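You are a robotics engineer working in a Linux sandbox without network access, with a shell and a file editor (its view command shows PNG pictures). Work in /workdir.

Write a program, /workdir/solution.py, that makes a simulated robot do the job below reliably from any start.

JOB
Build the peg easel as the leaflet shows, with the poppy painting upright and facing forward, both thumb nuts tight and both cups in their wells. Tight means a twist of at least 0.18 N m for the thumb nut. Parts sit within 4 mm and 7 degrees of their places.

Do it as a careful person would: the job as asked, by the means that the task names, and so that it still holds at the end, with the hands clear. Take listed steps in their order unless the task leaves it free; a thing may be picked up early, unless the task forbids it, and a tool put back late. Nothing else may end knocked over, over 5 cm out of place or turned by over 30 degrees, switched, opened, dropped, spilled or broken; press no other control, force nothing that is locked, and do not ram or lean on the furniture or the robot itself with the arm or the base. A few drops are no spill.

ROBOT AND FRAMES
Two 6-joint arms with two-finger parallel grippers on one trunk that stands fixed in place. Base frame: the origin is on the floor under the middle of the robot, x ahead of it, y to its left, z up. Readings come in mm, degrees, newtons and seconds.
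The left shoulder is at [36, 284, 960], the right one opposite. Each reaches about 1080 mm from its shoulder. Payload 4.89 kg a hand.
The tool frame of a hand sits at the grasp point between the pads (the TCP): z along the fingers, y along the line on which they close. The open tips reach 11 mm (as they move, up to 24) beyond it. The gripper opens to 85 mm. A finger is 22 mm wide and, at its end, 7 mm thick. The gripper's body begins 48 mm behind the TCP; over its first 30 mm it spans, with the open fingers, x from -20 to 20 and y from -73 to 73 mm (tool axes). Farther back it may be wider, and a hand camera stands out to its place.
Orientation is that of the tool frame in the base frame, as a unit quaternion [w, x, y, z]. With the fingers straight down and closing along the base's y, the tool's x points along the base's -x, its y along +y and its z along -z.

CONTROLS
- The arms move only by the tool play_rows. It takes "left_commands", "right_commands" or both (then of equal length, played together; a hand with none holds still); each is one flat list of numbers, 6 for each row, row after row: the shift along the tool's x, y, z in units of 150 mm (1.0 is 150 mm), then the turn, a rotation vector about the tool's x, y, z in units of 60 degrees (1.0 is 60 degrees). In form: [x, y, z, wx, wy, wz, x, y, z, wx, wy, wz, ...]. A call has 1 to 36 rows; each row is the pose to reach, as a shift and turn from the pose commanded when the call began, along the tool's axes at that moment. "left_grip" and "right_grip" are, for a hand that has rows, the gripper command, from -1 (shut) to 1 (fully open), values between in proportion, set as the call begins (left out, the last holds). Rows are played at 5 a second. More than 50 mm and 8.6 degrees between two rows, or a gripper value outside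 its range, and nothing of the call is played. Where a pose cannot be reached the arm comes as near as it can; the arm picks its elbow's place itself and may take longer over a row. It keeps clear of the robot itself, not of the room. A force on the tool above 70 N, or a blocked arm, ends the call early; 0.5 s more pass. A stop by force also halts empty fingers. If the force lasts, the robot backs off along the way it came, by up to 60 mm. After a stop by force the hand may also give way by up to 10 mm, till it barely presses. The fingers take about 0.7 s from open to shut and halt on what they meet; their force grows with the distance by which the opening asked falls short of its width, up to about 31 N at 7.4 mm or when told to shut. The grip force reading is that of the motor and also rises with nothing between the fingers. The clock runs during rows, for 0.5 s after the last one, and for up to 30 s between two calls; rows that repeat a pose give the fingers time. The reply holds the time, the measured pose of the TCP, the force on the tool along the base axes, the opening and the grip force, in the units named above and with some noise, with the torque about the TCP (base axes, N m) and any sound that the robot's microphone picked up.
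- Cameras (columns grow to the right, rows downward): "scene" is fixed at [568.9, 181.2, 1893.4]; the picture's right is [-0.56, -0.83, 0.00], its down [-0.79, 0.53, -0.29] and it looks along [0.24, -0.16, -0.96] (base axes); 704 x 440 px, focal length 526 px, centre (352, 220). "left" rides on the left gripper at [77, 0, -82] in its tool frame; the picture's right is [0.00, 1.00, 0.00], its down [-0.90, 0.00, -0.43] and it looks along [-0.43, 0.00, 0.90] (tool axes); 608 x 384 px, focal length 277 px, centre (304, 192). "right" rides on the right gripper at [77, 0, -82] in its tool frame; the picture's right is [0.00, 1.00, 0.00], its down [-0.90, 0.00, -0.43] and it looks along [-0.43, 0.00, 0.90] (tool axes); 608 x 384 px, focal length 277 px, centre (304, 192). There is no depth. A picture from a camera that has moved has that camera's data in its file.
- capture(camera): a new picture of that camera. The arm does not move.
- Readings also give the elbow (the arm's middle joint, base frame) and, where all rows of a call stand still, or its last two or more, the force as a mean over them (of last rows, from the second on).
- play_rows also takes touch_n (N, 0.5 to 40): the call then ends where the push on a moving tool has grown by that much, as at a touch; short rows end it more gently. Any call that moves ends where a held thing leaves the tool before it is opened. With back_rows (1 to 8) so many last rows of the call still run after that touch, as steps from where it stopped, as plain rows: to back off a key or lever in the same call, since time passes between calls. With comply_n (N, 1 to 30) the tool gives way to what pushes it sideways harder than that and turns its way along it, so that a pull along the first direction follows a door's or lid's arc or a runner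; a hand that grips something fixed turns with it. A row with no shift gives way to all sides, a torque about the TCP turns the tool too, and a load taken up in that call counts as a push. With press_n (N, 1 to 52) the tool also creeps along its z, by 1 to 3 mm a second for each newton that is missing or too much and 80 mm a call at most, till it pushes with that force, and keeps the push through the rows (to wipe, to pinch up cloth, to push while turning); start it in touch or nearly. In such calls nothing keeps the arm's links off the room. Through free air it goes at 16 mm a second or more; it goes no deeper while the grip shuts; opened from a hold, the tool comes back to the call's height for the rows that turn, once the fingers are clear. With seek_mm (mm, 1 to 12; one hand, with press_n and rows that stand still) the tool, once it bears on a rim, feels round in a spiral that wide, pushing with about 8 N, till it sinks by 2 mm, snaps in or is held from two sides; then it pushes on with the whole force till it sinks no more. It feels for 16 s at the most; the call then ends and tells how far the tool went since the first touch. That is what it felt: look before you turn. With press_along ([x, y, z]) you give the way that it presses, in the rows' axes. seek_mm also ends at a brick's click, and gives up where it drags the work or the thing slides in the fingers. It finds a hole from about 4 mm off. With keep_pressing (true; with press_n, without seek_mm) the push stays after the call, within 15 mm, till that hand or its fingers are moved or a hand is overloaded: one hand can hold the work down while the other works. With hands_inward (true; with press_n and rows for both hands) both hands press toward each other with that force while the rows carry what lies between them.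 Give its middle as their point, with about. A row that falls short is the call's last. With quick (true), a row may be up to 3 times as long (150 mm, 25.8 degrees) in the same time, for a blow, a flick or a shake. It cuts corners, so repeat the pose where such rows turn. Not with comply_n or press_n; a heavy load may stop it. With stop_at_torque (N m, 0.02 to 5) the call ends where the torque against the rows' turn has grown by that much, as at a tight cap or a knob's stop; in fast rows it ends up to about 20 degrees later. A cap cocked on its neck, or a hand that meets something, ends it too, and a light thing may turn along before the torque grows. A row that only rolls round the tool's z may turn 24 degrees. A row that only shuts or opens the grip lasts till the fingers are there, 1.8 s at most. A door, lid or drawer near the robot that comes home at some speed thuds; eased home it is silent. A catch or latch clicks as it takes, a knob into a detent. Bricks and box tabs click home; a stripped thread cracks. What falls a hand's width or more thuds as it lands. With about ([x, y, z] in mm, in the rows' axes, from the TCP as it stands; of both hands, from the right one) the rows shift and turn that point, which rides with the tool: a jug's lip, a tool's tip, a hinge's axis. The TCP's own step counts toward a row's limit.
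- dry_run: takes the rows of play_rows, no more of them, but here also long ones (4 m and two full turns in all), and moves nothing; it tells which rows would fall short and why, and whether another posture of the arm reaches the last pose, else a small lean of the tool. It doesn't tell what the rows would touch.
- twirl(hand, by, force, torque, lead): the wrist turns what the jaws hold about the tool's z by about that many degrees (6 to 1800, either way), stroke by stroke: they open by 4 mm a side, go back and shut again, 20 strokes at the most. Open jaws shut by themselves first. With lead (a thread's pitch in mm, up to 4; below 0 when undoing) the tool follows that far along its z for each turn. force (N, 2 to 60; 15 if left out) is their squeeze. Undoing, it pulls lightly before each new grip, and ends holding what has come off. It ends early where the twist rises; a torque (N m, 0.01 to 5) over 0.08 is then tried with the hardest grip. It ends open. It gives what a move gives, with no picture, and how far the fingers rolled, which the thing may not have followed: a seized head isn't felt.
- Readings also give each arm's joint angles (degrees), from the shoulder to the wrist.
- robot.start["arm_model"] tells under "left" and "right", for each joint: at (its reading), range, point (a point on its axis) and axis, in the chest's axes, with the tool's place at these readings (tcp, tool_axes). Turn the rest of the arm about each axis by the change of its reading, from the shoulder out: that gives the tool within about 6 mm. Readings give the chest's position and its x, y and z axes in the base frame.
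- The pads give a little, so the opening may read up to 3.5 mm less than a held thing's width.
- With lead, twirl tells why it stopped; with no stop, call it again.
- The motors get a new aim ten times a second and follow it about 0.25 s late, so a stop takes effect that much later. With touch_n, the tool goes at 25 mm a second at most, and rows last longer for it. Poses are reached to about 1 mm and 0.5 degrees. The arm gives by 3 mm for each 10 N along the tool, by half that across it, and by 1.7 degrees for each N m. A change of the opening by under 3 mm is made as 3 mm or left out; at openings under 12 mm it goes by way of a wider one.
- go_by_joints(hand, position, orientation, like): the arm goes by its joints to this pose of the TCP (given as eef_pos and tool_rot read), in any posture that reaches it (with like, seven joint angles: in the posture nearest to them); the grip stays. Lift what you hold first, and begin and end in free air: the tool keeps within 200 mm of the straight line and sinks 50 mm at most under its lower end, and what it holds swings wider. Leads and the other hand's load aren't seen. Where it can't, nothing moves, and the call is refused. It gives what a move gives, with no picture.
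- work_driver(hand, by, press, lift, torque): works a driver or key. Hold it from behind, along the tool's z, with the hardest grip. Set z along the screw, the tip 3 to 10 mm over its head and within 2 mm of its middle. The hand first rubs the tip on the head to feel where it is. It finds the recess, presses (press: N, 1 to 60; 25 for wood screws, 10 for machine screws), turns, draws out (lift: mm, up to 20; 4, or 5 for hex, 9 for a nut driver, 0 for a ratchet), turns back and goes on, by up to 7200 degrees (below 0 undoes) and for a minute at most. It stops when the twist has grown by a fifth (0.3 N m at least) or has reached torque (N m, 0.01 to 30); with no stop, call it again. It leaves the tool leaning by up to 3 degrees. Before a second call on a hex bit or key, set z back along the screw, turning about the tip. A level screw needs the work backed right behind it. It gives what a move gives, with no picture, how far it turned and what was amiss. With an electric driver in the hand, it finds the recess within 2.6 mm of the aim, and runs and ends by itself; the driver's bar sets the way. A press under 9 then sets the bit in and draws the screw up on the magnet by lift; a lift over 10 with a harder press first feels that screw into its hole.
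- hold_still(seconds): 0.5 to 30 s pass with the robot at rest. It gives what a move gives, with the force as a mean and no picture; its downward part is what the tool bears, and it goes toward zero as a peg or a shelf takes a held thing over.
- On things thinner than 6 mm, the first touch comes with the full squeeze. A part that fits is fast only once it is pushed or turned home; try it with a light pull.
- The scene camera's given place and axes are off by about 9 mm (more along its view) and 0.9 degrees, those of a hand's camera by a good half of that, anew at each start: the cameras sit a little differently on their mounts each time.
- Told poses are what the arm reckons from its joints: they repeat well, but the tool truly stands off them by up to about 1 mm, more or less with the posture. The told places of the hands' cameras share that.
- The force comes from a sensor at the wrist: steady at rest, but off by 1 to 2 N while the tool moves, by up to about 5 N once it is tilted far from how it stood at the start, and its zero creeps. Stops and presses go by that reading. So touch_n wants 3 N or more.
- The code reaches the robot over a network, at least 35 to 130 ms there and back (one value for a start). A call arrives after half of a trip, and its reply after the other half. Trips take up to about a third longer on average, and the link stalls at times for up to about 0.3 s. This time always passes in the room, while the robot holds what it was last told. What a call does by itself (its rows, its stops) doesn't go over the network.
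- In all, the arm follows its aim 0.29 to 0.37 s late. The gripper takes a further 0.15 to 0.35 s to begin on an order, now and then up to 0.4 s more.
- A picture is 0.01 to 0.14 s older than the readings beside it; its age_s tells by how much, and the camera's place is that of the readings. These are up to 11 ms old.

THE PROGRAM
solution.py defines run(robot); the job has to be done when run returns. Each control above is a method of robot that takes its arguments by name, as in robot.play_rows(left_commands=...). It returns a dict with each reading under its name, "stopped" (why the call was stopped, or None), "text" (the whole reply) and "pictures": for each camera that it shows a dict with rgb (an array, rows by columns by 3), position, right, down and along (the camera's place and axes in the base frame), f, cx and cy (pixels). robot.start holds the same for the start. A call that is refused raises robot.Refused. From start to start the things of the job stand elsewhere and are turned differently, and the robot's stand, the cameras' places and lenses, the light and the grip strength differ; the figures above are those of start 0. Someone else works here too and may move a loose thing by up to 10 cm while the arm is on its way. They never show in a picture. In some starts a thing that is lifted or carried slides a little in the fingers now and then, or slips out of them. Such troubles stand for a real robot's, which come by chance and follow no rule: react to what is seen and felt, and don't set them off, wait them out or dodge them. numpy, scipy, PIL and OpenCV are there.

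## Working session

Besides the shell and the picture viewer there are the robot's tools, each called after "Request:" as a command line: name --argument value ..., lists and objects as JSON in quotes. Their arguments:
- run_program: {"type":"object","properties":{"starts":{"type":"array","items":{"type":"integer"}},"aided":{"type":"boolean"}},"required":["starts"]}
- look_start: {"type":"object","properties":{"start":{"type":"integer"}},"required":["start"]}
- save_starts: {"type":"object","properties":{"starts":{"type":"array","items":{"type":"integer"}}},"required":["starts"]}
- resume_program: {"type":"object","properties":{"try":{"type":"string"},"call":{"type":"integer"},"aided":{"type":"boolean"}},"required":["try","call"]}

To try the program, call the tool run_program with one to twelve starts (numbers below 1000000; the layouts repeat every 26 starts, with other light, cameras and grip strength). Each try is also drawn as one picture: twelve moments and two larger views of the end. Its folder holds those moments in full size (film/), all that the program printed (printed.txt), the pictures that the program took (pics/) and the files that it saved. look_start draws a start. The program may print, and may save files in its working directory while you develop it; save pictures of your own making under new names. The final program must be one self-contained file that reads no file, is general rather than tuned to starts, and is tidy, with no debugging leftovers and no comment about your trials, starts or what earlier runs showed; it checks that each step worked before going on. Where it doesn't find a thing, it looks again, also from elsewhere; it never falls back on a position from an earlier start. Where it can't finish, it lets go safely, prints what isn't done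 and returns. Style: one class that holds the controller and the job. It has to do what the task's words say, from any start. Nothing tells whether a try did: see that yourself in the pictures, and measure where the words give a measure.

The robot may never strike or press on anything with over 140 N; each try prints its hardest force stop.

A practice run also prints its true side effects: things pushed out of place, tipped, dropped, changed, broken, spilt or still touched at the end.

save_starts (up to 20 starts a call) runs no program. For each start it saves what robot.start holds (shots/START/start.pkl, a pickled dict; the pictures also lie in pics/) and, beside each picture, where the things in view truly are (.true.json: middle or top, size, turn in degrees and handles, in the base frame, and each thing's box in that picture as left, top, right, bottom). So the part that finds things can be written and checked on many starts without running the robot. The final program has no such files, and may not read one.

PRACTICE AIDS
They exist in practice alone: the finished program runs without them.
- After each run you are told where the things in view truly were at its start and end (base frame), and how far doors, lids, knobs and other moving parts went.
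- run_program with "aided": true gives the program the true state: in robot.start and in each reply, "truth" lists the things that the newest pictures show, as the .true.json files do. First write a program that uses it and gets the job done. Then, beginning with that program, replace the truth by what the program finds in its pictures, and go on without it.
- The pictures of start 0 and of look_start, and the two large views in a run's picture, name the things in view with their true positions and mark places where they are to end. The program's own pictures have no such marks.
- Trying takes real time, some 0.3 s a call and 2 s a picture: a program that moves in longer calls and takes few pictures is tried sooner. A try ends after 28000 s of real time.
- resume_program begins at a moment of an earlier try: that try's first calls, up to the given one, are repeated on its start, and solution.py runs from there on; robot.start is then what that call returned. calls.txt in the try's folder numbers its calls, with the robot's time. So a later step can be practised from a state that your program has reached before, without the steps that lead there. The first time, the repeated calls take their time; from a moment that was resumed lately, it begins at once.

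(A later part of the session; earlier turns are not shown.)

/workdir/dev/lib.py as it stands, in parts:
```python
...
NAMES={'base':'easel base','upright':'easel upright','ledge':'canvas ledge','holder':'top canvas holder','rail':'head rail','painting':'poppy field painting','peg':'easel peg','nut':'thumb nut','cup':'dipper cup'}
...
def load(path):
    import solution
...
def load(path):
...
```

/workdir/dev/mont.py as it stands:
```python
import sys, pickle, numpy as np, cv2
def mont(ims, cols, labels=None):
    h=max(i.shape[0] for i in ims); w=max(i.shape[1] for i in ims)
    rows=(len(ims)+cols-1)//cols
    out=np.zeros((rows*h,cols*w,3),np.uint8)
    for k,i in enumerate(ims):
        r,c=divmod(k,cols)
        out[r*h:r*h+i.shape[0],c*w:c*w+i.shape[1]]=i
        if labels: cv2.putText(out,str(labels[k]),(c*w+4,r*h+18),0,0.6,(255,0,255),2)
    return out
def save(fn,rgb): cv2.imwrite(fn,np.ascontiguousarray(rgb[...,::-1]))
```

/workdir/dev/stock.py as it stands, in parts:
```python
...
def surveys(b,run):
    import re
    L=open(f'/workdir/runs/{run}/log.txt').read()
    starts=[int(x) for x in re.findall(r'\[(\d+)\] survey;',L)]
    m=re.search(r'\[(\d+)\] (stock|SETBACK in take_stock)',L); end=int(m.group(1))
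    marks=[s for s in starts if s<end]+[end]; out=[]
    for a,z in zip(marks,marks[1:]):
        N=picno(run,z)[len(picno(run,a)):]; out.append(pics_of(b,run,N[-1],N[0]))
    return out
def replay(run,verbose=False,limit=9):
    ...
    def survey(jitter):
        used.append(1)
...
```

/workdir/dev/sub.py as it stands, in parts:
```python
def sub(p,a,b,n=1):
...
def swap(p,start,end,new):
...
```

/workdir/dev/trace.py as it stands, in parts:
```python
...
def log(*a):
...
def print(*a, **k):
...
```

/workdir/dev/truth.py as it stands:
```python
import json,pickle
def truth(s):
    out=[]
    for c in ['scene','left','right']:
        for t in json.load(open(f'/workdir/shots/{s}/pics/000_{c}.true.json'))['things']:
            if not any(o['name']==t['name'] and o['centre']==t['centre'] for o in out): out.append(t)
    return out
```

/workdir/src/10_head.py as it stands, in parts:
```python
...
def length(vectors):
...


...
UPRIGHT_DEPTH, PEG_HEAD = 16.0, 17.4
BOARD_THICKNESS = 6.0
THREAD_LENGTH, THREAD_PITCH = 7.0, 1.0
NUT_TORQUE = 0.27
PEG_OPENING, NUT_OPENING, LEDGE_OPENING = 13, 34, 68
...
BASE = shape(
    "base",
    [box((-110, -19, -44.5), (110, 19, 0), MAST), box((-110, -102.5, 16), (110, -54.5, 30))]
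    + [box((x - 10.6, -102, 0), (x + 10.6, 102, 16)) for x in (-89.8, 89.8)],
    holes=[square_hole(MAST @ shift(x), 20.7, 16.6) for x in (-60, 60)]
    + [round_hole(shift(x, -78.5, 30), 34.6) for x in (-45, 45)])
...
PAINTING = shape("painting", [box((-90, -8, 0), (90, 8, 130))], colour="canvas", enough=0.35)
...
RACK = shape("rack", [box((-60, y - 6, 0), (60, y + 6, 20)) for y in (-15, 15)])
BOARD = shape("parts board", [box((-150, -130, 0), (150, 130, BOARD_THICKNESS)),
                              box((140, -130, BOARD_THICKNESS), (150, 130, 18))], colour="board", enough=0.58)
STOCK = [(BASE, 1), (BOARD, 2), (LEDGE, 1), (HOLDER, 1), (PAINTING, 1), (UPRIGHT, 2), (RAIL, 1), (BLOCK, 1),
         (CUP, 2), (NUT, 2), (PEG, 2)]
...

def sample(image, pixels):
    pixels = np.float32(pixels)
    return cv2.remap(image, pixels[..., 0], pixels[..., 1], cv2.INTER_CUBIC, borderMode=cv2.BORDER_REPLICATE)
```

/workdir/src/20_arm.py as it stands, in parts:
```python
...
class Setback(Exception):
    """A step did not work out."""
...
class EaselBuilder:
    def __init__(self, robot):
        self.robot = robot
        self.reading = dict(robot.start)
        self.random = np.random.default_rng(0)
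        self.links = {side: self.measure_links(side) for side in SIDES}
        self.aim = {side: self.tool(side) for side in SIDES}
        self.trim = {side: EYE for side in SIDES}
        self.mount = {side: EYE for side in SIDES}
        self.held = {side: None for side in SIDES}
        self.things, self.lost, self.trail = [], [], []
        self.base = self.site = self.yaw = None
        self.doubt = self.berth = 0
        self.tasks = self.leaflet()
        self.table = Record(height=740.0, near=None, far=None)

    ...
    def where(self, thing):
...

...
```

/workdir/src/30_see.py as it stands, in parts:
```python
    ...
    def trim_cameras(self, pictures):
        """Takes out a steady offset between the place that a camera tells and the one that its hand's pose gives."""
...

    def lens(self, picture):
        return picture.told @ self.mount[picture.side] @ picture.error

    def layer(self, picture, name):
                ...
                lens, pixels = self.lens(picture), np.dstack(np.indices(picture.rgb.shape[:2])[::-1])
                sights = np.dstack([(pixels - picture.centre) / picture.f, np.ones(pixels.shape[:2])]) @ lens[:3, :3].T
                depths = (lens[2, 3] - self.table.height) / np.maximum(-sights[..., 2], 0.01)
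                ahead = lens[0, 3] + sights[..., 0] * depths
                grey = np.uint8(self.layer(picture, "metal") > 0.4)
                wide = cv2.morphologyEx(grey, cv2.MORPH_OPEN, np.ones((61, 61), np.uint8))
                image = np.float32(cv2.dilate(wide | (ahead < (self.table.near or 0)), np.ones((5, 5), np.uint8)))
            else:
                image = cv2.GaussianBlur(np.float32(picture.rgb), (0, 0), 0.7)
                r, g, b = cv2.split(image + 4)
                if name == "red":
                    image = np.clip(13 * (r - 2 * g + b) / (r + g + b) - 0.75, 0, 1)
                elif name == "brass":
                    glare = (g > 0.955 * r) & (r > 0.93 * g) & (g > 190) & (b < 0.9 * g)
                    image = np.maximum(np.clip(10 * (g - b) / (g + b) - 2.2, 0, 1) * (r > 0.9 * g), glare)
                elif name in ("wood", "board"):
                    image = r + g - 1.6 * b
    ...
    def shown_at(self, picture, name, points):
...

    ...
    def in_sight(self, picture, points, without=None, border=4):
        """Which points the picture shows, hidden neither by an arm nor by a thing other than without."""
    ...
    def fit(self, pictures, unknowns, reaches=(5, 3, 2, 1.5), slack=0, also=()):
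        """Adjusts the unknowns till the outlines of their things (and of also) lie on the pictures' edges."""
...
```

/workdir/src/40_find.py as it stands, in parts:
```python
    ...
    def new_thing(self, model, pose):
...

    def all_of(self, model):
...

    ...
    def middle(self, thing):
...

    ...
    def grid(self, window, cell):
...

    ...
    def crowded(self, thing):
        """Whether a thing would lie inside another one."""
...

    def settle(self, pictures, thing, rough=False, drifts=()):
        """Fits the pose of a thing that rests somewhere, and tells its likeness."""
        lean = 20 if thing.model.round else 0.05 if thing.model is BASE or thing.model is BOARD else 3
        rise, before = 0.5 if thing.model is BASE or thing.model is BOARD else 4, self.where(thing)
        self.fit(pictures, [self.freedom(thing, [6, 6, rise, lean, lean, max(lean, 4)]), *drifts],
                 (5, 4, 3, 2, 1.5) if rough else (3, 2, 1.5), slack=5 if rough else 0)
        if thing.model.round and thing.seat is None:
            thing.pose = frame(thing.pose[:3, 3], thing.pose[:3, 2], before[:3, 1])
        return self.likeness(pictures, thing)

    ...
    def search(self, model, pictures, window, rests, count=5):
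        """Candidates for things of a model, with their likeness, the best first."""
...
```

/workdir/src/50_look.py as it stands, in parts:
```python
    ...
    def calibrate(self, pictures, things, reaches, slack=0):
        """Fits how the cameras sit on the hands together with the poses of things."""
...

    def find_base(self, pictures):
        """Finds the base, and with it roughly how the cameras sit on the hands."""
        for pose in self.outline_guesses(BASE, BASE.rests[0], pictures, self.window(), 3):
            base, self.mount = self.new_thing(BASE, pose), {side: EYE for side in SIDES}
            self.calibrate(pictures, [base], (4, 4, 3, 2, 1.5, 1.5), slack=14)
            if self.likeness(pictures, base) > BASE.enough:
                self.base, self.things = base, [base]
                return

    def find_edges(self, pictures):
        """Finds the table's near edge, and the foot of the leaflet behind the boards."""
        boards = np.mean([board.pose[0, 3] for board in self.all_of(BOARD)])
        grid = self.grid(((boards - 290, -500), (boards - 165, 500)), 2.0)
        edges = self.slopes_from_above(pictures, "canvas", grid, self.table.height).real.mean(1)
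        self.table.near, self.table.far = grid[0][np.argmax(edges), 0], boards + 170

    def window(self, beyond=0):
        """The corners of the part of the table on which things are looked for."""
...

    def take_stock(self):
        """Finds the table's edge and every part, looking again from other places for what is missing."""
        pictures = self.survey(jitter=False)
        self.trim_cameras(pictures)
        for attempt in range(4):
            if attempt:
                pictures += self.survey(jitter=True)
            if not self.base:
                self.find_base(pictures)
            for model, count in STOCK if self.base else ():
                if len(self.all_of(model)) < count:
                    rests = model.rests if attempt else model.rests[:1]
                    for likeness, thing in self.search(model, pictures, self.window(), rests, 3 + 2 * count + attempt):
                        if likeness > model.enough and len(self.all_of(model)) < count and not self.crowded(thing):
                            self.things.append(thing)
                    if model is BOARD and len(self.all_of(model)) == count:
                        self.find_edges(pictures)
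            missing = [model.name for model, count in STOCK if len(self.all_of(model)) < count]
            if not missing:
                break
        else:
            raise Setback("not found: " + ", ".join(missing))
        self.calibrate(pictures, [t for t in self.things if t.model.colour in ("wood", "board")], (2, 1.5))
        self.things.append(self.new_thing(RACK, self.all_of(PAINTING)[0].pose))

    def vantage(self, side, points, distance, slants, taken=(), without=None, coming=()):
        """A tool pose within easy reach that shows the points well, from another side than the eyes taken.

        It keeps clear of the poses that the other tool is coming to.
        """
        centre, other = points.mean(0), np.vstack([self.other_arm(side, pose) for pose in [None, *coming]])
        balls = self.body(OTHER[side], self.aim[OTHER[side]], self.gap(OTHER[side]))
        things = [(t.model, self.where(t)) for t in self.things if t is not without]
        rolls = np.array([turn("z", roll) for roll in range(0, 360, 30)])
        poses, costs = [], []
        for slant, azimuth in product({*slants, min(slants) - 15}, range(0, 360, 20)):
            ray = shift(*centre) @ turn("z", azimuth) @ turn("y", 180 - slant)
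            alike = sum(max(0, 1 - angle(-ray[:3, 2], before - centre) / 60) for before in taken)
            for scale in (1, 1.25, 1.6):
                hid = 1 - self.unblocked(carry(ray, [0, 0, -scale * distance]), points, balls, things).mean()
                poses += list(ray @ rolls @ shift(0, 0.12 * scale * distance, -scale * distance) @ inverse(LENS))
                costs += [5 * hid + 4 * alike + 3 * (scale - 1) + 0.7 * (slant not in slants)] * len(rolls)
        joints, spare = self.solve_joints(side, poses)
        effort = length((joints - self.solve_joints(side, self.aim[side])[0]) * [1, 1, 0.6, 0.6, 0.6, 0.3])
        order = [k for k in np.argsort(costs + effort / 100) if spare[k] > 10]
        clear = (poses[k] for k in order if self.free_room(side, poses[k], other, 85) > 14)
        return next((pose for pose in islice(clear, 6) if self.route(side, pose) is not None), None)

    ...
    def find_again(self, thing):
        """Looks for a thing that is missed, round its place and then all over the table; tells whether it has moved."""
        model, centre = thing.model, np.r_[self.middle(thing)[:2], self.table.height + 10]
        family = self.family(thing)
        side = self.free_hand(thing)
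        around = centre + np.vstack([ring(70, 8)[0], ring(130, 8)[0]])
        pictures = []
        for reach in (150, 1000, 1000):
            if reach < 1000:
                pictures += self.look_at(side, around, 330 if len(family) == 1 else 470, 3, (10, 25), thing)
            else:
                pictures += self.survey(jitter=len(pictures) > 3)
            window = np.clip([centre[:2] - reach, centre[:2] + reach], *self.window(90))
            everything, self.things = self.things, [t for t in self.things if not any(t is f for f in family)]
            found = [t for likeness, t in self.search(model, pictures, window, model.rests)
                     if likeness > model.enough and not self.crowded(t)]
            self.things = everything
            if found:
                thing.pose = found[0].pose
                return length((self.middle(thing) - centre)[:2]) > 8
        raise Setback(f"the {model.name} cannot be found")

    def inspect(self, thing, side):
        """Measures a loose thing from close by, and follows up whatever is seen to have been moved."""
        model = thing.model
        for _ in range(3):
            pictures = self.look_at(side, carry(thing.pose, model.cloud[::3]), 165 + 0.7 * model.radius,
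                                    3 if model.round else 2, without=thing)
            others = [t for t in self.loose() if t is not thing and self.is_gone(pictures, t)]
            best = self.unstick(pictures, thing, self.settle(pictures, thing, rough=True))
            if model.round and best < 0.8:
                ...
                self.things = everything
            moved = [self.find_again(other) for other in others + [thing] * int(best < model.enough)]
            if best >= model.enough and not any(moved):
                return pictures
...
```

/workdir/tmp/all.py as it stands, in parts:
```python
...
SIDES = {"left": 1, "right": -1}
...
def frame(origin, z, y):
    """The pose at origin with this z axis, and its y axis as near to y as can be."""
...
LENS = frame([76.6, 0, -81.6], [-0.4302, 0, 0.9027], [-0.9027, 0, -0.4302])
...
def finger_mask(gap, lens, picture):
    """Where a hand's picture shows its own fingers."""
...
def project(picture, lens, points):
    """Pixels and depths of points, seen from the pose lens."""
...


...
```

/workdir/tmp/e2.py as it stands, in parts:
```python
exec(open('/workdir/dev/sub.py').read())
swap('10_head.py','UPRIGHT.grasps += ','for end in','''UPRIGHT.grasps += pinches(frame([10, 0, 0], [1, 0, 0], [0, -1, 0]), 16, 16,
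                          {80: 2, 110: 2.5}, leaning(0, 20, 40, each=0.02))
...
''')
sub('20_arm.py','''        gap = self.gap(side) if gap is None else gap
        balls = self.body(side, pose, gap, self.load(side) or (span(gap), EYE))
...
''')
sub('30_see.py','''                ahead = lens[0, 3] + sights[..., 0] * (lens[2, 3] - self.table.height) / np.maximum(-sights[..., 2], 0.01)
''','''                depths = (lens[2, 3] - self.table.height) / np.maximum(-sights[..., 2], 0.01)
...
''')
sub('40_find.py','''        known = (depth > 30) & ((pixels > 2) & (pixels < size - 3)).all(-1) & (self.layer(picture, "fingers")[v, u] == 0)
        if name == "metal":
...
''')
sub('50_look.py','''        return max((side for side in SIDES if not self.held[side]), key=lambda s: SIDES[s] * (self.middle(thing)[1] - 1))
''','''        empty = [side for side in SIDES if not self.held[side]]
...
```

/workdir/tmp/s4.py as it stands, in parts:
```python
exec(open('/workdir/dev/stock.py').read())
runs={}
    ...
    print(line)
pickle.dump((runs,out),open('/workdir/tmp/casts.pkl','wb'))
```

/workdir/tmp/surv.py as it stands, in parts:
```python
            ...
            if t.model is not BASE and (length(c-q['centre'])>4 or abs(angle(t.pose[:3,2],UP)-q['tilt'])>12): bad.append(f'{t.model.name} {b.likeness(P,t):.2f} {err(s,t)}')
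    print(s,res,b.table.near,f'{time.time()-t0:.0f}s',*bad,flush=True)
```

Request:
save_starts --starts '[1020,1021,1022,1023,1024,1025,1026,1027,1028,1029,1030,1031,1032,1033,1034,1035,1036,1037,1038,1039]'

```text
shots/1020: start.pkl, pics/000_scene.true.json, pics/000_right.true.json, pics/000_left.true.json
shots/1021: start.pkl, pics/000_scene.true.json, pics/000_right.true.json, pics/000_left.true.json
shots/1022: start.pkl, pics/000_scene.true.json, pics/000_right.true.json, pics/000_left.true.json
shots/1023: start.pkl, pics/000_scene.true.json, pics/000_right.true.json, pics/000_left.true.json
shots/1024: start.pkl, pics/000_scene.true.json, pics/000_right.true.json, pics/000_left.true.json
shots/1025: start.pkl, pics/000_scene.true.json, pics/000_right.true.json, pics/000_left.true.json
shots/1026: start.pkl, pics/000_scene.true.json, pics/000_right.true.json, pics/000_left.true.json
shots/1027: start.pkl, pics/000_scene.true.json, pics/000_right.true.json, pics/000_left.true.json
shots/1028: start.pkl, pics/000_scene.true.json, pics/000_right.true.json, pics/000_left.true.json
shots/1029: start.pkl, pics/000_scene.true.json, pics/000_right.true.json, pics/000_left.true.json
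shots/1030: start.pkl, pics/000_scene.true.json, pics/000_right.true.json, pics/000_left.true.json
shots/1031: start.pkl, pics/000_scene.true.json, pics/000_right.true.json, pics/000_left.true.json
shots/1032: start.pkl, pics/000_scene.true.json, pics/000_right.true.json, pics/000_left.true.json
shots/1033: start.pkl, pics/000_scene.true.json, pics/000_right.true.json, pics/000_left.true.json
shots/1034: start.pkl, pics/000_scene.true.json, pics/000_right.true.json, pics/000_left.true.json
shots/1035: start.pkl, pics/000_scene.true.json, pics/000_right.true.json, pics/000_left.true.json
shots/1036: start.pkl, pics/000_scene.true.json, pics/000_right.true.json, pics/000_left.true.json
shots/1037: start.pkl, pics/000_scene.true.json, pics/000_right.true.json, pics/000_left.true.json
shots/1038: start.pkl, pics/000_scene.true.json, pics/000_right.true.json, pics/000_left.true.json
shots/1039: start.pkl, pics/000_scene.true.json, pics/000_right.true.json, pics/000_left.true.json
```

Request:
save_starts --starts '[1040,1041,1042,1043,1044,1045,1046,1047,1048,1049,1050,1051,1052,1053,1054,1055,1056,1057,1058,1059]'

```text
shots/1040: start.pkl, pics/000_scene.true.json, pics/000_right.true.json, pics/000_left.true.json
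shots/1041: start.pkl, pics/000_scene.true.json, pics/000_right.true.json, pics/000_left.true.json
shots/1042: start.pkl, pics/000_scene.true.json, pics/000_right.true.json, pics/000_left.true.json
shots/1043: start.pkl, pics/000_scene.true.json, pics/000_right.true.json, pics/000_left.true.json
shots/1044: start.pkl, pics/000_scene.true.json, pics/000_right.true.json, pics/000_left.true.json
shots/1045: start.pkl, pics/000_scene.true.json, pics/000_right.true.json, pics/000_left.true.json
shots/1046: start.pkl, pics/000_scene.true.json, pics/000_right.true.json, pics/000_left.true.json
shots/1047: start.pkl, pics/000_scene.true.json, pics/000_right.true.json, pics/000_left.true.json
shots/1048: start.pkl, pics/000_scene.true.json, pics/000_right.true.json, pics/000_left.true.json
shots/1049: start.pkl, pics/000_scene.true.json, pics/000_right.true.json, pics/000_left.true.json
shots/1050: start.pkl, pics/000_scene.true.json, pics/000_right.true.json, pics/000_left.true.json
shots/1051: start.pkl, pics/000_scene.true.json, pics/000_right.true.json, pics/000_left.true.json
shots/1052: start.pkl, pics/000_scene.true.json, pics/000_right.true.json, pics/000_left.true.json
shots/1053: start.pkl, pics/000_scene.true.json, pics/000_right.true.json, pics/000_left.true.json
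shots/1054: start.pkl, pics/000_scene.true.json, pics/000_right.true.json, pics/000_left.true.json
shots/1055: start.pkl, pics/000_scene.true.json, pics/000_right.true.json, pics/000_left.true.json
shots/1056: start.pkl, pics/000_scene.true.json, pics/000_right.true.json, pics/000_left.true.json
shots/1057: start.pkl, pics/000_scene.true.json, pics/000_right.true.json, pics/000_left.true.json
shots/1058: start.pkl, pics/000_scene.true.json, pics/000_right.true.json, pics/000_left.true.json
shots/1059: start.pkl, pics/000_scene.true.json, pics/000_right.true.json, pics/000_left.true.json
```

Request:
save_starts --starts '[1060,1061,1062,1063,1064,1065,1066,1067,1068,1069,1070,1071,1072,1073,1074,1075,1076,1077,1078,1079]'

```text
shots/1060: start.pkl, pics/000_scene.true.json, pics/000_right.true.json, pics/000_left.true.json
shots/1061: start.pkl, pics/000_scene.true.json, pics/000_right.true.json, pics/000_left.true.json
shots/1062: start.pkl, pics/000_scene.true.json, pics/000_right.true.json, pics/000_left.true.json
shots/1063: start.pkl, pics/000_scene.true.json, pics/000_right.true.json, pics/000_left.true.json
shots/1064: start.pkl, pics/000_scene.true.json, pics/000_right.true.json, pics/000_left.true.json
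shots/1065: start.pkl, pics/000_scene.true.json, pics/000_right.true.json, pics/000_left.true.json
shots/1066: start.pkl, pics/000_scene.true.json, pics/000_right.true.json, pics/000_left.true.json
shots/1067: start.pkl, pics/000_scene.true.json, pics/000_right.true.json, pics/000_left.true.json
shots/1068: start.pkl, pics/000_scene.true.json, pics/000_right.true.json, pics/000_left.true.json
shots/1069: start.pkl, pics/000_scene.true.json, pics/000_right.true.json, pics/000_left.true.json
shots/1070: start.pkl, pics/000_scene.true.json, pics/000_right.true.json, pics/000_left.true.json
shots/1071: start.pkl, pics/000_scene.true.json, pics/000_right.true.json, pics/000_left.true.json
shots/1072: start.pkl, pics/000_scene.true.json, pics/000_right.true.json, pics/000_left.true.json
shots/1073: start.pkl, pics/000_scene.true.json, pics/000_right.true.json, pics/000_left.true.json
shots/1074: start.pkl, pics/000_scene.true.json, pics/000_right.true.json, pics/000_left.true.json
shots/1075: start.pkl, pics/000_scene.true.json, pics/000_right.true.json, pics/000_left.true.json
shots/1076: start.pkl, pics/000_scene.true.json, pics/000_right.true.json, pics/000_left.true.json
shots/1077: start.pkl, pics/000_scene.true.json, pics/000_right.true.json, pics/000_left.true.json
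shots/1078: start.pkl, pics/000_scene.true.json, pics/000_right.true.json, pics/000_left.true.json
shots/1079: start.pkl, pics/000_scene.true.json, pics/000_right.true.json, pics/000_left.true.json
```

Request:
save_starts --starts '[1080,1081,1082,1083,1084,1085,1086,1087,1088,1089,1090,1091,1092,1093,1094,1095,1096,1097,1098,1099]'

```text
shots/1080: start.pkl, pics/000_scene.true.json, pics/000_right.true.json, pics/000_left.true.json
shots/1081: start.pkl, pics/000_scene.true.json, pics/000_right.true.json, pics/000_left.true.json
shots/1082: start.pkl, pics/000_scene.true.json, pics/000_right.true.json, pics/000_left.true.json
shots/1083: start.pkl, pics/000_scene.true.json, pics/000_right.true.json, pics/000_left.true.json
shots/1084: start.pkl, pics/000_scene.true.json, pics/000_right.true.json, pics/000_left.true.json
shots/1085: start.pkl, pics/000_scene.true.json, pics/000_right.true.json, pics/000_left.true.json
shots/1086: start.pkl, pics/000_scene.true.json, pics/000_right.true.json, pics/000_left.true.json
shots/1087: start.pkl, pics/000_scene.true.json, pics/000_right.true.json, pics/000_left.true.json
shots/1088: start.pkl, pics/000_scene.true.json, pics/000_right.true.json, pics/000_left.true.json
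shots/1089: start.pkl, pics/000_scene.true.json, pics/000_right.true.json, pics/000_left.true.json
shots/1090: start.pkl, pics/000_scene.true.json, pics/000_right.true.json, pics/000_left.true.json
shots/1091: start.pkl, pics/000_scene.true.json, pics/000_right.true.json, pics/000_left.true.json
shots/1092: start.pkl, pics/000_scene.true.json, pics/000_right.true.json, pics/000_left.true.json
shots/1093: start.pkl, pics/000_scene.true.json, pics/000_right.true.json, pics/000_left.true.json
shots/1094: start.pkl, pics/000_scene.true.json, pics/000_right.true.json, pics/000_left.true.json
shots/1095: start.pkl, pics/000_scene.true.json, pics/000_right.true.json, pics/000_left.true.json
shots/1096: start.pkl, pics/000_scene.true.json, pics/000_right.true.json, pics/000_left.true.json
shots/1097: start.pkl, pics/000_scene.true.json, pics/000_right.true.json, pics/000_left.true.json
shots/1098: start.pkl, pics/000_scene.true.json, pics/000_right.true.json, pics/000_left.true.json
shots/1099: start.pkl, pics/000_scene.true.json, pics/000_right.true.json, pics/000_left.true.json
```

```bash
cd /workdir && export OMP_NUM_THREADS=1 OPENBLAS_NUM_THREADS=1 && cat > tmp/s5.py <<'E'
exec(open('/workdir/dev/lib.py').read())
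rows=[]
for d in sorted(glob.glob('/workdir/shots/1???')):
    s=int(d.split('/')[-1]); st=pickle.load(open(d+'/start.pkl','rb'))
    for side in SIDES:
        I=np.float32(st['pictures'][side]['rgb']); G=cv2.GaussianBlur(I,(0,0),1.5)
        q=st['pictures'][side]; lens=frame(q['position'],q['along'],q['down']); p=Record(centre=np.array([q['cx'],q['cy']]),f=q['f'])
        pts=np.array(list(product(range(720,990,6),range(-590,590,6),[740.]))); u,z=project(p,lens,pts)
        k=(z>0)&(u[:,0]>3)&(u[:,0]<604)&(u[:,1]>3)&(u[:,1]<225); u=np.int32(u[k]); C=G[u[:,1],u[:,0]]; N=(I-G)[u[:,1],u[:,0]]
        L=np.log(C+4); blue=L[:,2]-L[:,0]; k=(blue>np.percentile(blue,88)); c=np.median(C[k],0); l=np.log(c)
        g=I[...,1]; a=np.abs(cv2.Sobel(g,cv2.CV_32F,1,0))[260:]; b_=np.abs(cv2.Sobel(cv2.GaussianBlur(g,(0,0),2),cv2.CV_32F,1,0))[260:]
        rows.append((s,side=='left',*c,l[0]-l[2],(l[0]+l[2])/2-l[1],np.median(np.abs(N[k]))*1.48,np.percentile(a,99)/np.percentile(b_,99),q['f']))
R=np.array(rows); names='r g b warm pink noise sharp f'.split()
for k,n in enumerate(names):
    x=R[:,2+k]; o=np.argsort(x)
    print(n,np.percentile(x,[5,50,95]),'low',[(int(R[i,0]),'RL'[int(R[i,1])],round(float(x[i]),2)) for i in o[:4]],'high',[(int(R[i,0]),'RL'[int(R[i,1])],round(float(x[i]),2)) for i in o[-5:]])
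pickle.dump(R,open('/workdir/tmp/cams2.pkl','wb'))
E
python3 tmp/s5.py 2>&1 | cut -c1-330
```

```text
Traceback (most recent call last):
  File "/workdir/tmp/s5.py", line 10, in <module>
    L=np.log(C+4); blue=L[:,2]-L[:,0]; k=(blue>np.percentile(blue,88)); c=np.median(C[k],0); l=np.log(c)
                                               ~~~~~~~~~~~~~^^^^^^^^^
IndexError: index -1 is out of bounds for axis 0 with size 0
```

```bash
cd /workdir && export OMP_NUM_THREADS=1 OPENBLAS_NUM_THREADS=1 && python3 - <<'E'
s=open('tmp/s5.py').read()
s=s.replace("(u[:,1]<225); u=np.int32(u[k]);","(u[:,1]<380); u=np.int32(u[k]); p.rgb=I; M=cv2.dilate(finger_mask(85,LENS,p),np.ones((31,31),np.uint8)); u=u[M[u[:,1],u[:,0]]==0];")
s=s.replace("range(720,990,6)","range(715,1000,5)").replace("k=(blue>np.percentile(blue,88))","k=(blue>np.percentile(blue,90))")
open('tmp/s5.py','w').write(s)
E
python3 tmp/s5.py 2>&1 | cut -c1-330 | tail -12
```

```text
r [139.19 162.86 198.24] low [(1006, 'L', 45.47), (1035, 'R', 87.14), (1088, 'L', 113.78), (1088, 'R', 126.26)] high [(1071, 'L', 208.17), (1052, 'L', 208.48), (1030, 'L', 210.39), (1013, 'R', 211.72), (1083, 'L', 218.14)]
g [154.01 176.65 210.02] low [(1006, 'L', 70.1), (1035, 'R', 96.52), (1088, 'L', 127.57), (1053, 'L', 145.09)] high [(1020, 'L', 223.77), (1030, 'L', 225.61), (1052, 'L', 225.71), (1083, 'L', 227.25), (1013, 'R', 234.38)]
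b [148.95 171.67 203.47] low [(1006, 'L', 68.79), (1035, 'R', 90.02), (1088, 'L', 128.48), (1053, 'L', 140.21)] high [(1083, 'L', 216.97), (1071, 'L', 221.53), (1052, 'L', 221.93), (1020, 'L', 222.49), (1013, 'R', 238.64)]
warm [-0.15 -0.05  0.03] low [(1006, 'L', -0.41), (1001, 'L', -0.26), (1088, 'R', -0.24), (1091, 'R', -0.2)] high [(1027, 'L', 0.05), (1075, 'L', 0.05), (1097, 'R', 0.07), (1097, 'L', 0.1), (1018, 'L', 0.15)]
pink [-0.07 -0.06 -0.04] low [(1006, 'L', -0.23), (1035, 'R', -0.09), (1075, 'L', -0.08), (1078, 'L', -0.08)] high [(1071, 'R', -0.03), (1088, 'R', -0.03), (1071, 'L', -0.03), (1010, 'L', -0.02), (1041, 'R', -0.0)]
noise [1.03 1.73 2.89] low [(1012, 'L', 0.86), (1067, 'L', 0.9), (1003, 'L', 0.93), (1020, 'L', 0.94)] high [(1013, 'R', 3.38), (1094, 'R', 3.4), (1034, 'R', 3.49), (1041, 'R', 4.09), (1006, 'L', 5.17)]
sharp [1.99 2.48 3.02] low [(1015, 'R', 1.85), (1009, 'L', 1.86), (1070, 'R', 1.88), (1057, 'R', 1.89)] high [(1026, 'L', 3.12), (1085, 'L', 3.13), (1022, 'R', 3.14), (1004, 'R', 3.16), (1048, 'L', 3.16)]
f [277.4 277.4 277.4] low [(1000, 'L', 277.4), (1000, 'R', 277.4), (1001, 'L', 277.4), (1001, 'R', 277.4)] high [(1097, 'R', 277.4), (1098, 'L', 277.4), (1098, 'R', 277.4), (1099, 'L', 277.4), (1099, 'R', 277.4)]
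```

```bash
cd /workdir && python3 - <<'E'
import cv2,numpy as np
L=[(1006,'left'),(1035,'right'),(1041,'right'),(1013,'right'),(1018,'left'),(1001,'left')]
I=[cv2.resize(cv2.imread(f'shots/{s}/pics/000_{c}.png'),None,fx=.75,fy=.75,interpolation=cv2.INTER_AREA) for s,c in L]
cv2.imwrite('tmp/a.png',np.vstack([np.hstack(I[:3]),np.hstack(I[3:])]))
E
```

```text
(no output)
```

View /workdir/tmp/a.png

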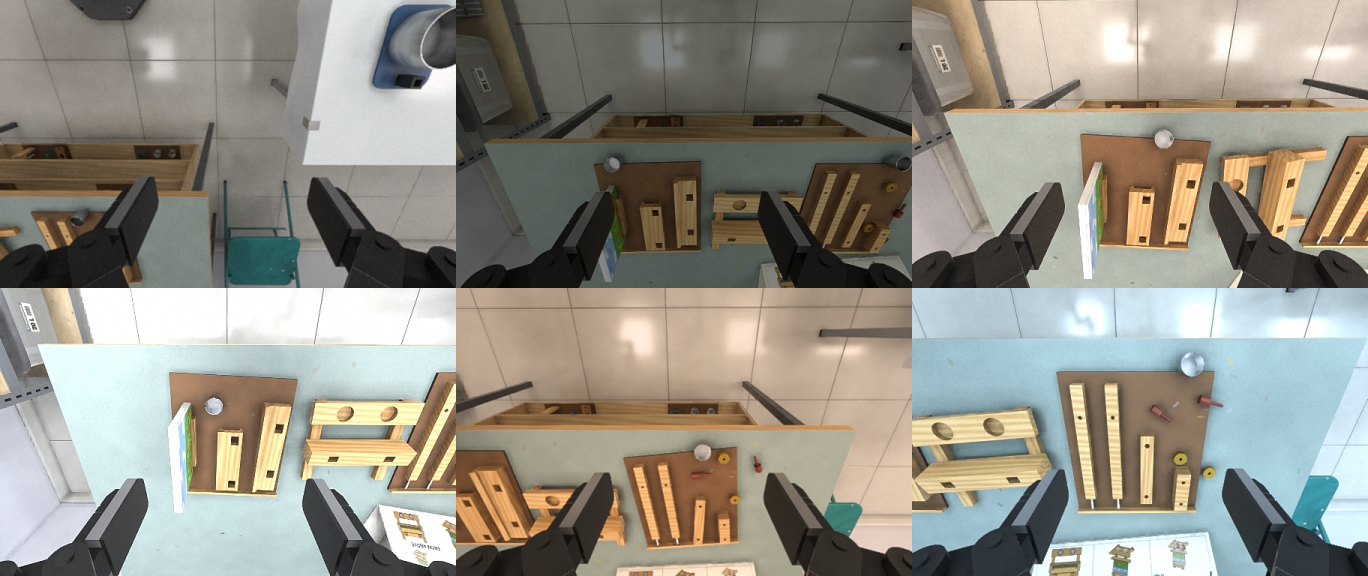

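```bash
cd /workdir && python3 - <<'E'
exec(open('dev/sub.py').read())
sub('10_head.py','''BOARD_THICKNESS = 6.0
''','''BOARD_THICKNESS = 6.0
TABLE_COLOUR = np.array([163.0, 177.0, 173.0])
''')
sub('10_head.py','''def sample(image, pixels):''','''def balanced(rgb, gains):
    """A picture with its colours scaled; burnt-out red or blue is made up from the other two."""
    image = np.float32(rgb * gains)
    guess = image[..., 1:2] ** 1.5 / np.sqrt(image[..., ::-1] + 1)
    return np.minimum(np.where(rgb > 250, np.maximum(image, guess), image), 255)


def sample(image, pixels):''')
sub('20_arm.py','''        self.held = {side: None''','''        self.gains = {side: np.ones(3) for side in SIDES}
        self.held = {side: None''')
sub('30_see.py','''cv2.GaussianBlur(np.float32(picture.rgb), (0, 0), 0.7)''','''cv2.GaussianBlur(balanced(picture.rgb, self.gains[picture.side]), (0, 0), 0.7)''')
sub('30_see.py','''    def lens(self, picture):''','''    def balance_cameras(self, pictures):
        """Takes out each camera's colour cast and dimness, by the table's top: it is bluer than what lies on it."""
        x, y = self.grid(self.window() + [[120, 0], [-70, 0]], 10.0)
        points = np.c_[x.ravel(), y.ravel(), np.full(x.size, self.table.height)]
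        for side in {picture.side for picture in pictures}:
            colours = np.vstack([self.shown_at(p, "colours", points)[self.in_sight(p, points)]
                                 for p in pictures if p.side == side])
            order = np.argsort((colours[:, 2] + 4) / (colours[:, 0] + 4))
            gains = TABLE_COLOUR / np.median(colours[order[len(order) * 3 // 4:]], axis=0)
            self.gains[side] = gains / min(gains[1], 1)
        for picture in pictures:
            picture.layers.clear()

    def lens(self, picture):''')
sub('40_find.py','''    def settle(self''','''    def enough(self, model):
        """The likeness from which a thing counts as seen; it sinks with each search in vain."""
        return (1 - 0.07 * self.doubt) * model.enough

    def settle(self''')
sub('50_look.py','''            if self.likeness(pictures, base) > BASE.enough:''','''            if self.likeness(pictures, base) > self.enough(BASE):''')
sub('50_look.py','''    def find_edges(self''','''    def sharpen(self, pictures):
        """Calibrates the cameras on all large things that are known, and then takes out each picture's own drift."""
        things, drifts = [t for t in self.things if t.model.colour in ("wood", "board")], self.drifts(pictures)
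        self.calibrate(pictures, things, (3, 2, 1.5))
        self.fit(pictures, drifts, (3, 2, 1.5), also=things)

    def find_edges(self''')
swap('50_look.py','    def take_stock(self','    def vantage(','''    def find_all(self, model, count, pictures):
        """Adds things of a model to the known ones, till there are count of them."""
        rests = model.rests if self.doubt else model.rests[:1]
        for likeness, thing in self.search(model, pictures, self.window(), rests, 3 + 2 * count + self.doubt):
            if likeness > self.enough(model) and len(self.all_of(model)) < count and not self.crowded(thing):
                self.things.append(thing)
        if model is BOARD and len(self.all_of(model)) == count:
            self.sharpen(pictures)
            self.find_edges(pictures)

    def take_stock(self):
        """Finds the table's edge and every part, looking again from other places for what is missing."""
        pictures = self.survey(jitter=False)
        self.trim_cameras(pictures)
        self.balance_cameras(pictures)
        for self.doubt in range(4):
            if self.doubt:
                pictures += self.survey(jitter=True)
            if self.base:
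                self.sharpen(pictures)
            else:
                self.find_base(pictures)
            for model, count in STOCK:
                if self.base and len(self.all_of(model)) < count:
                    self.find_all(model, count, pictures)
            missing = [model.name for model, count in STOCK if len(self.all_of(model)) < count]
            if not missing:
                break
        else:
            raise Setback("not found: " + ", ".join(missing))
        self.sharpen(pictures)
        self.things.append(self.new_thing(RACK, self.all_of(PAINTING)[0].pose))

''')
sub('50_look.py','''                     if likeness > model.enough and not self.crowded(t)]''','''                     if likeness > self.enough(model) and not self.crowded(t)]''')
sub('50_look.py','''[thing] * int(best < model.enough)]
            if best >= model.enough and not any(moved):''','''[thing] * int(best < self.enough(model))]
            if best >= self.enough(model) and not any(moved):''')
E
cat >> dev/lib.py <<'E'
_load2=load
def load(path):
    b,e=_load2(path); vars(b).setdefault('gains',{s:np.ones(3) for s in SIDES}); return b,e
E
cat > tmp/s6.py <<'E'
exec(open('/workdir/dev/stock.py').read())
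runs,_=pickle.load(open('/workdir/tmp/casts.pkl','rb'))
import re
for s in map(int,sys.argv[1:]):
    t0=time.time(); run=runs[s]; b=replay(run); P=[p for S in b.S[:b.used] for p in S]
    L=open(f'/workdir/runs/{run}/log.txt').read(); old=len(re.findall(r'survey;',L.split('] stock')[0]))
    worst={}
    for t in b.things:
        T=[q for q in truth(s%26) if q['name']==NAMES.get(t.model.name)]
        if t.model is RACK: continue
        e=min(length(b.middle(t)-q['centre']) for q in T) if T else 0
        l=b.likeness(P,t)/t.model.enough; w=worst.get(t.model.name,(9,0)); worst[t.model.name]=(min(w[0],l),max(w[1],e))
    print(s,'ok' if b.ok else 'FAIL','surveys',b.used,'/',old,' '.join(f"{n[:3]} {l:.2f}"+(f'({e:.0f})' if e>3 else '') for n,(l,e) in worst.items()),f'{time.time()-t0:.0f}s',flush=True)
E
export OMP_NUM_THREADS=1 OPENBLAS_NUM_THREADS=1; (python3 tmp/s6.py 77 64 75 > tmp/a.txt 2>&1 &  python3 tmp/s6.py 78 70 39 > tmp/b.txt 2>&1; wait); cut -c1-220 tmp/a.txt tmp/b.txt
```

```text
77 ok surveys 1 / 4 bas 1.31 par 1.41 led 1.28 hol 1.29 pai 2.48 upr 1.15 rai 1.35 peg 1.34 cup 1.44 nut 1.56 peg 1.56 31s
64 ok surveys 1 / 2 bas 1.42 par 1.50 led 1.33 hol 1.38 pai 2.38(5) upr 1.32 rai 1.37 peg 1.35 cup 1.47 nut 1.59 peg 1.58 38s
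75 ok surveys 1 / 2 bas 1.40 par 1.46 led 1.29 hol 1.42 pai 1.90 upr 1.21 rai 1.39 peg 1.37 cup 1.42 nut 1.89 peg 1.49(11) 33s
78 ok surveys 1 / 4 bas 1.42 par 1.51 led 1.29 hol 1.38 pai 2.68 upr 1.24 rai 1.39 peg 1.35 cup 1.51 nut 1.74 peg 1.51 34s
70 ok surveys 2 / 2 bas 1.39 par 1.51 led 1.35 hol 1.40 upr 1.28 rai 1.34 peg 1.33 cup 1.46 nut 1.70 peg 1.59 pai 2.60 42s
39 ok surveys 1 / 1 bas 1.38 par 1.41 led 1.28 hol 1.40 pai 1.53(4) upr 1.22 rai 1.38 peg 1.26 cup 1.46 nut 1.78 peg 1.61 34s
```

```bash
cd /workdir; ls; wc -l src/*.py; awk 'length>120' src/*.py | head; cat dev/build.sh; cat tmp/s6.py; cat dev/stock.py
```

```text
__pycache__
dev
pics
runs
shots
solution.py
src
start0
tmp
   442 src/10_head.py
   362 src/20_arm.py
   241 src/30_see.py
   245 src/40_find.py
   192 src/50_look.py
   176 src/60_plan.py
   181 src/70_hand.py
   297 src/75_mount.py
   117 src/77_nut.py
   186 src/80_job.py
  2439 total
#!/bin/bash
# build.sh [dev files...] : joins src pieces into solution.py
cd /workdir; cat src/*.py "$@" > solution.py; python3 -m py_compile solution.py && wc -l solution.py
exec(open('/workdir/dev/stock.py').read())
runs,_=pickle.load(open('/workdir/tmp/casts.pkl','rb'))
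import re
for s in map(int,sys.argv[1:]):
    t0=time.time(); run=runs[s]; b=replay(run); P=[p for S in b.S[:b.used] for p in S]
    L=open(f'/workdir/runs/{run}/log.txt').read(); old=len(re.findall(r'survey;',L.split('] stock')[0]))
    worst={}
    for t in b.things:
        T=[q for q in truth(s%26) if q['name']==NAMES.get(t.model.name)]
        if t.model is RACK: continue
        e=min(length(b.middle(t)-q['centre']) for q in T) if T else 0
        l=b.likeness(P,t)/t.model.enough; w=worst.get(t.model.name,(9,0)); worst[t.model.name]=(min(w[0],l),max(w[1],e))
    print(s,'ok' if b.ok else 'FAIL','surveys',b.used,'/',old,' '.join(f"{n[:3]} {l:.2f}"+(f'({e:.0f})' if e>3 else '') for n,(l,e) in worst.items()),f'{time.time()-t0:.0f}s',flush=True)
# replays take_stock on the saved survey pictures of a run
exec(open('/workdir/dev/lib.py').read())
def picno(run,call):
    caps=[int(l.split()[0]) for l in open(f'/workdir/runs/{run}/calls.txt') if 'capture' in l]
    files=sorted(int(f.split('/')[-1].split('_')[0]) for f in glob.glob(f'/workdir/runs/{run}/pics/*.png') if 'scene' not in f)
    files=[f for f in files if f>0]
    return [files[k] for k,c in enumerate(caps) if c<=call and k<len(files)]
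def surveys(b,run):
    import re
    L=open(f'/workdir/runs/{run}/log.txt').read()
    starts=[int(x) for x in re.findall(r'\[(\d+)\] survey;',L)]
    m=re.search(r'\[(\d+)\] (stock|SETBACK in take_stock)',L); end=int(m.group(1))
    marks=[s for s in starts if s<end]+[end]; out=[]
    for a,z in zip(marks,marks[1:]):
        N=picno(run,z)[len(picno(run,a)):]; out.append(pics_of(b,run,N[-1],N[0]))
    return out
def replay(run,verbose=False,limit=9):
    s=int(run.split('start')[1]); b=builder(s); S=surveys(b,run)[:limit]; used=[]
    def survey(jitter):
        used.append(1)
        if len(used)>len(S): raise Setback('no more surveys')
        return list(S[len(used)-1])
    b.survey=survey; b.trim_cameras=lambda p:None; b.told=[]
    search=b.search
    def logged(model,*a,**k):
        r=search(model,*a,**k); b.told.append((len(used),model,r))
        if verbose: print(len(used),model.name,[(round(float(l),2),b.middle(t).round().tolist(),bool(b.crowded(t))) for l,t in r[:4]],flush=True)
        return r
    b.search=logged
    try: b.take_stock(); b.ok=True
    except Setback as e: b.ok=False; print('  ',run,e,[m.name for m,c in STOCK if len(b.all_of(m))<c])
    b.S=S; b.used=len(used)
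    return b
class Pk(pickle.Pickler):
    def persistent_id(self,o): return next((m.name for m in MODELS.values() if m is o),None)
```

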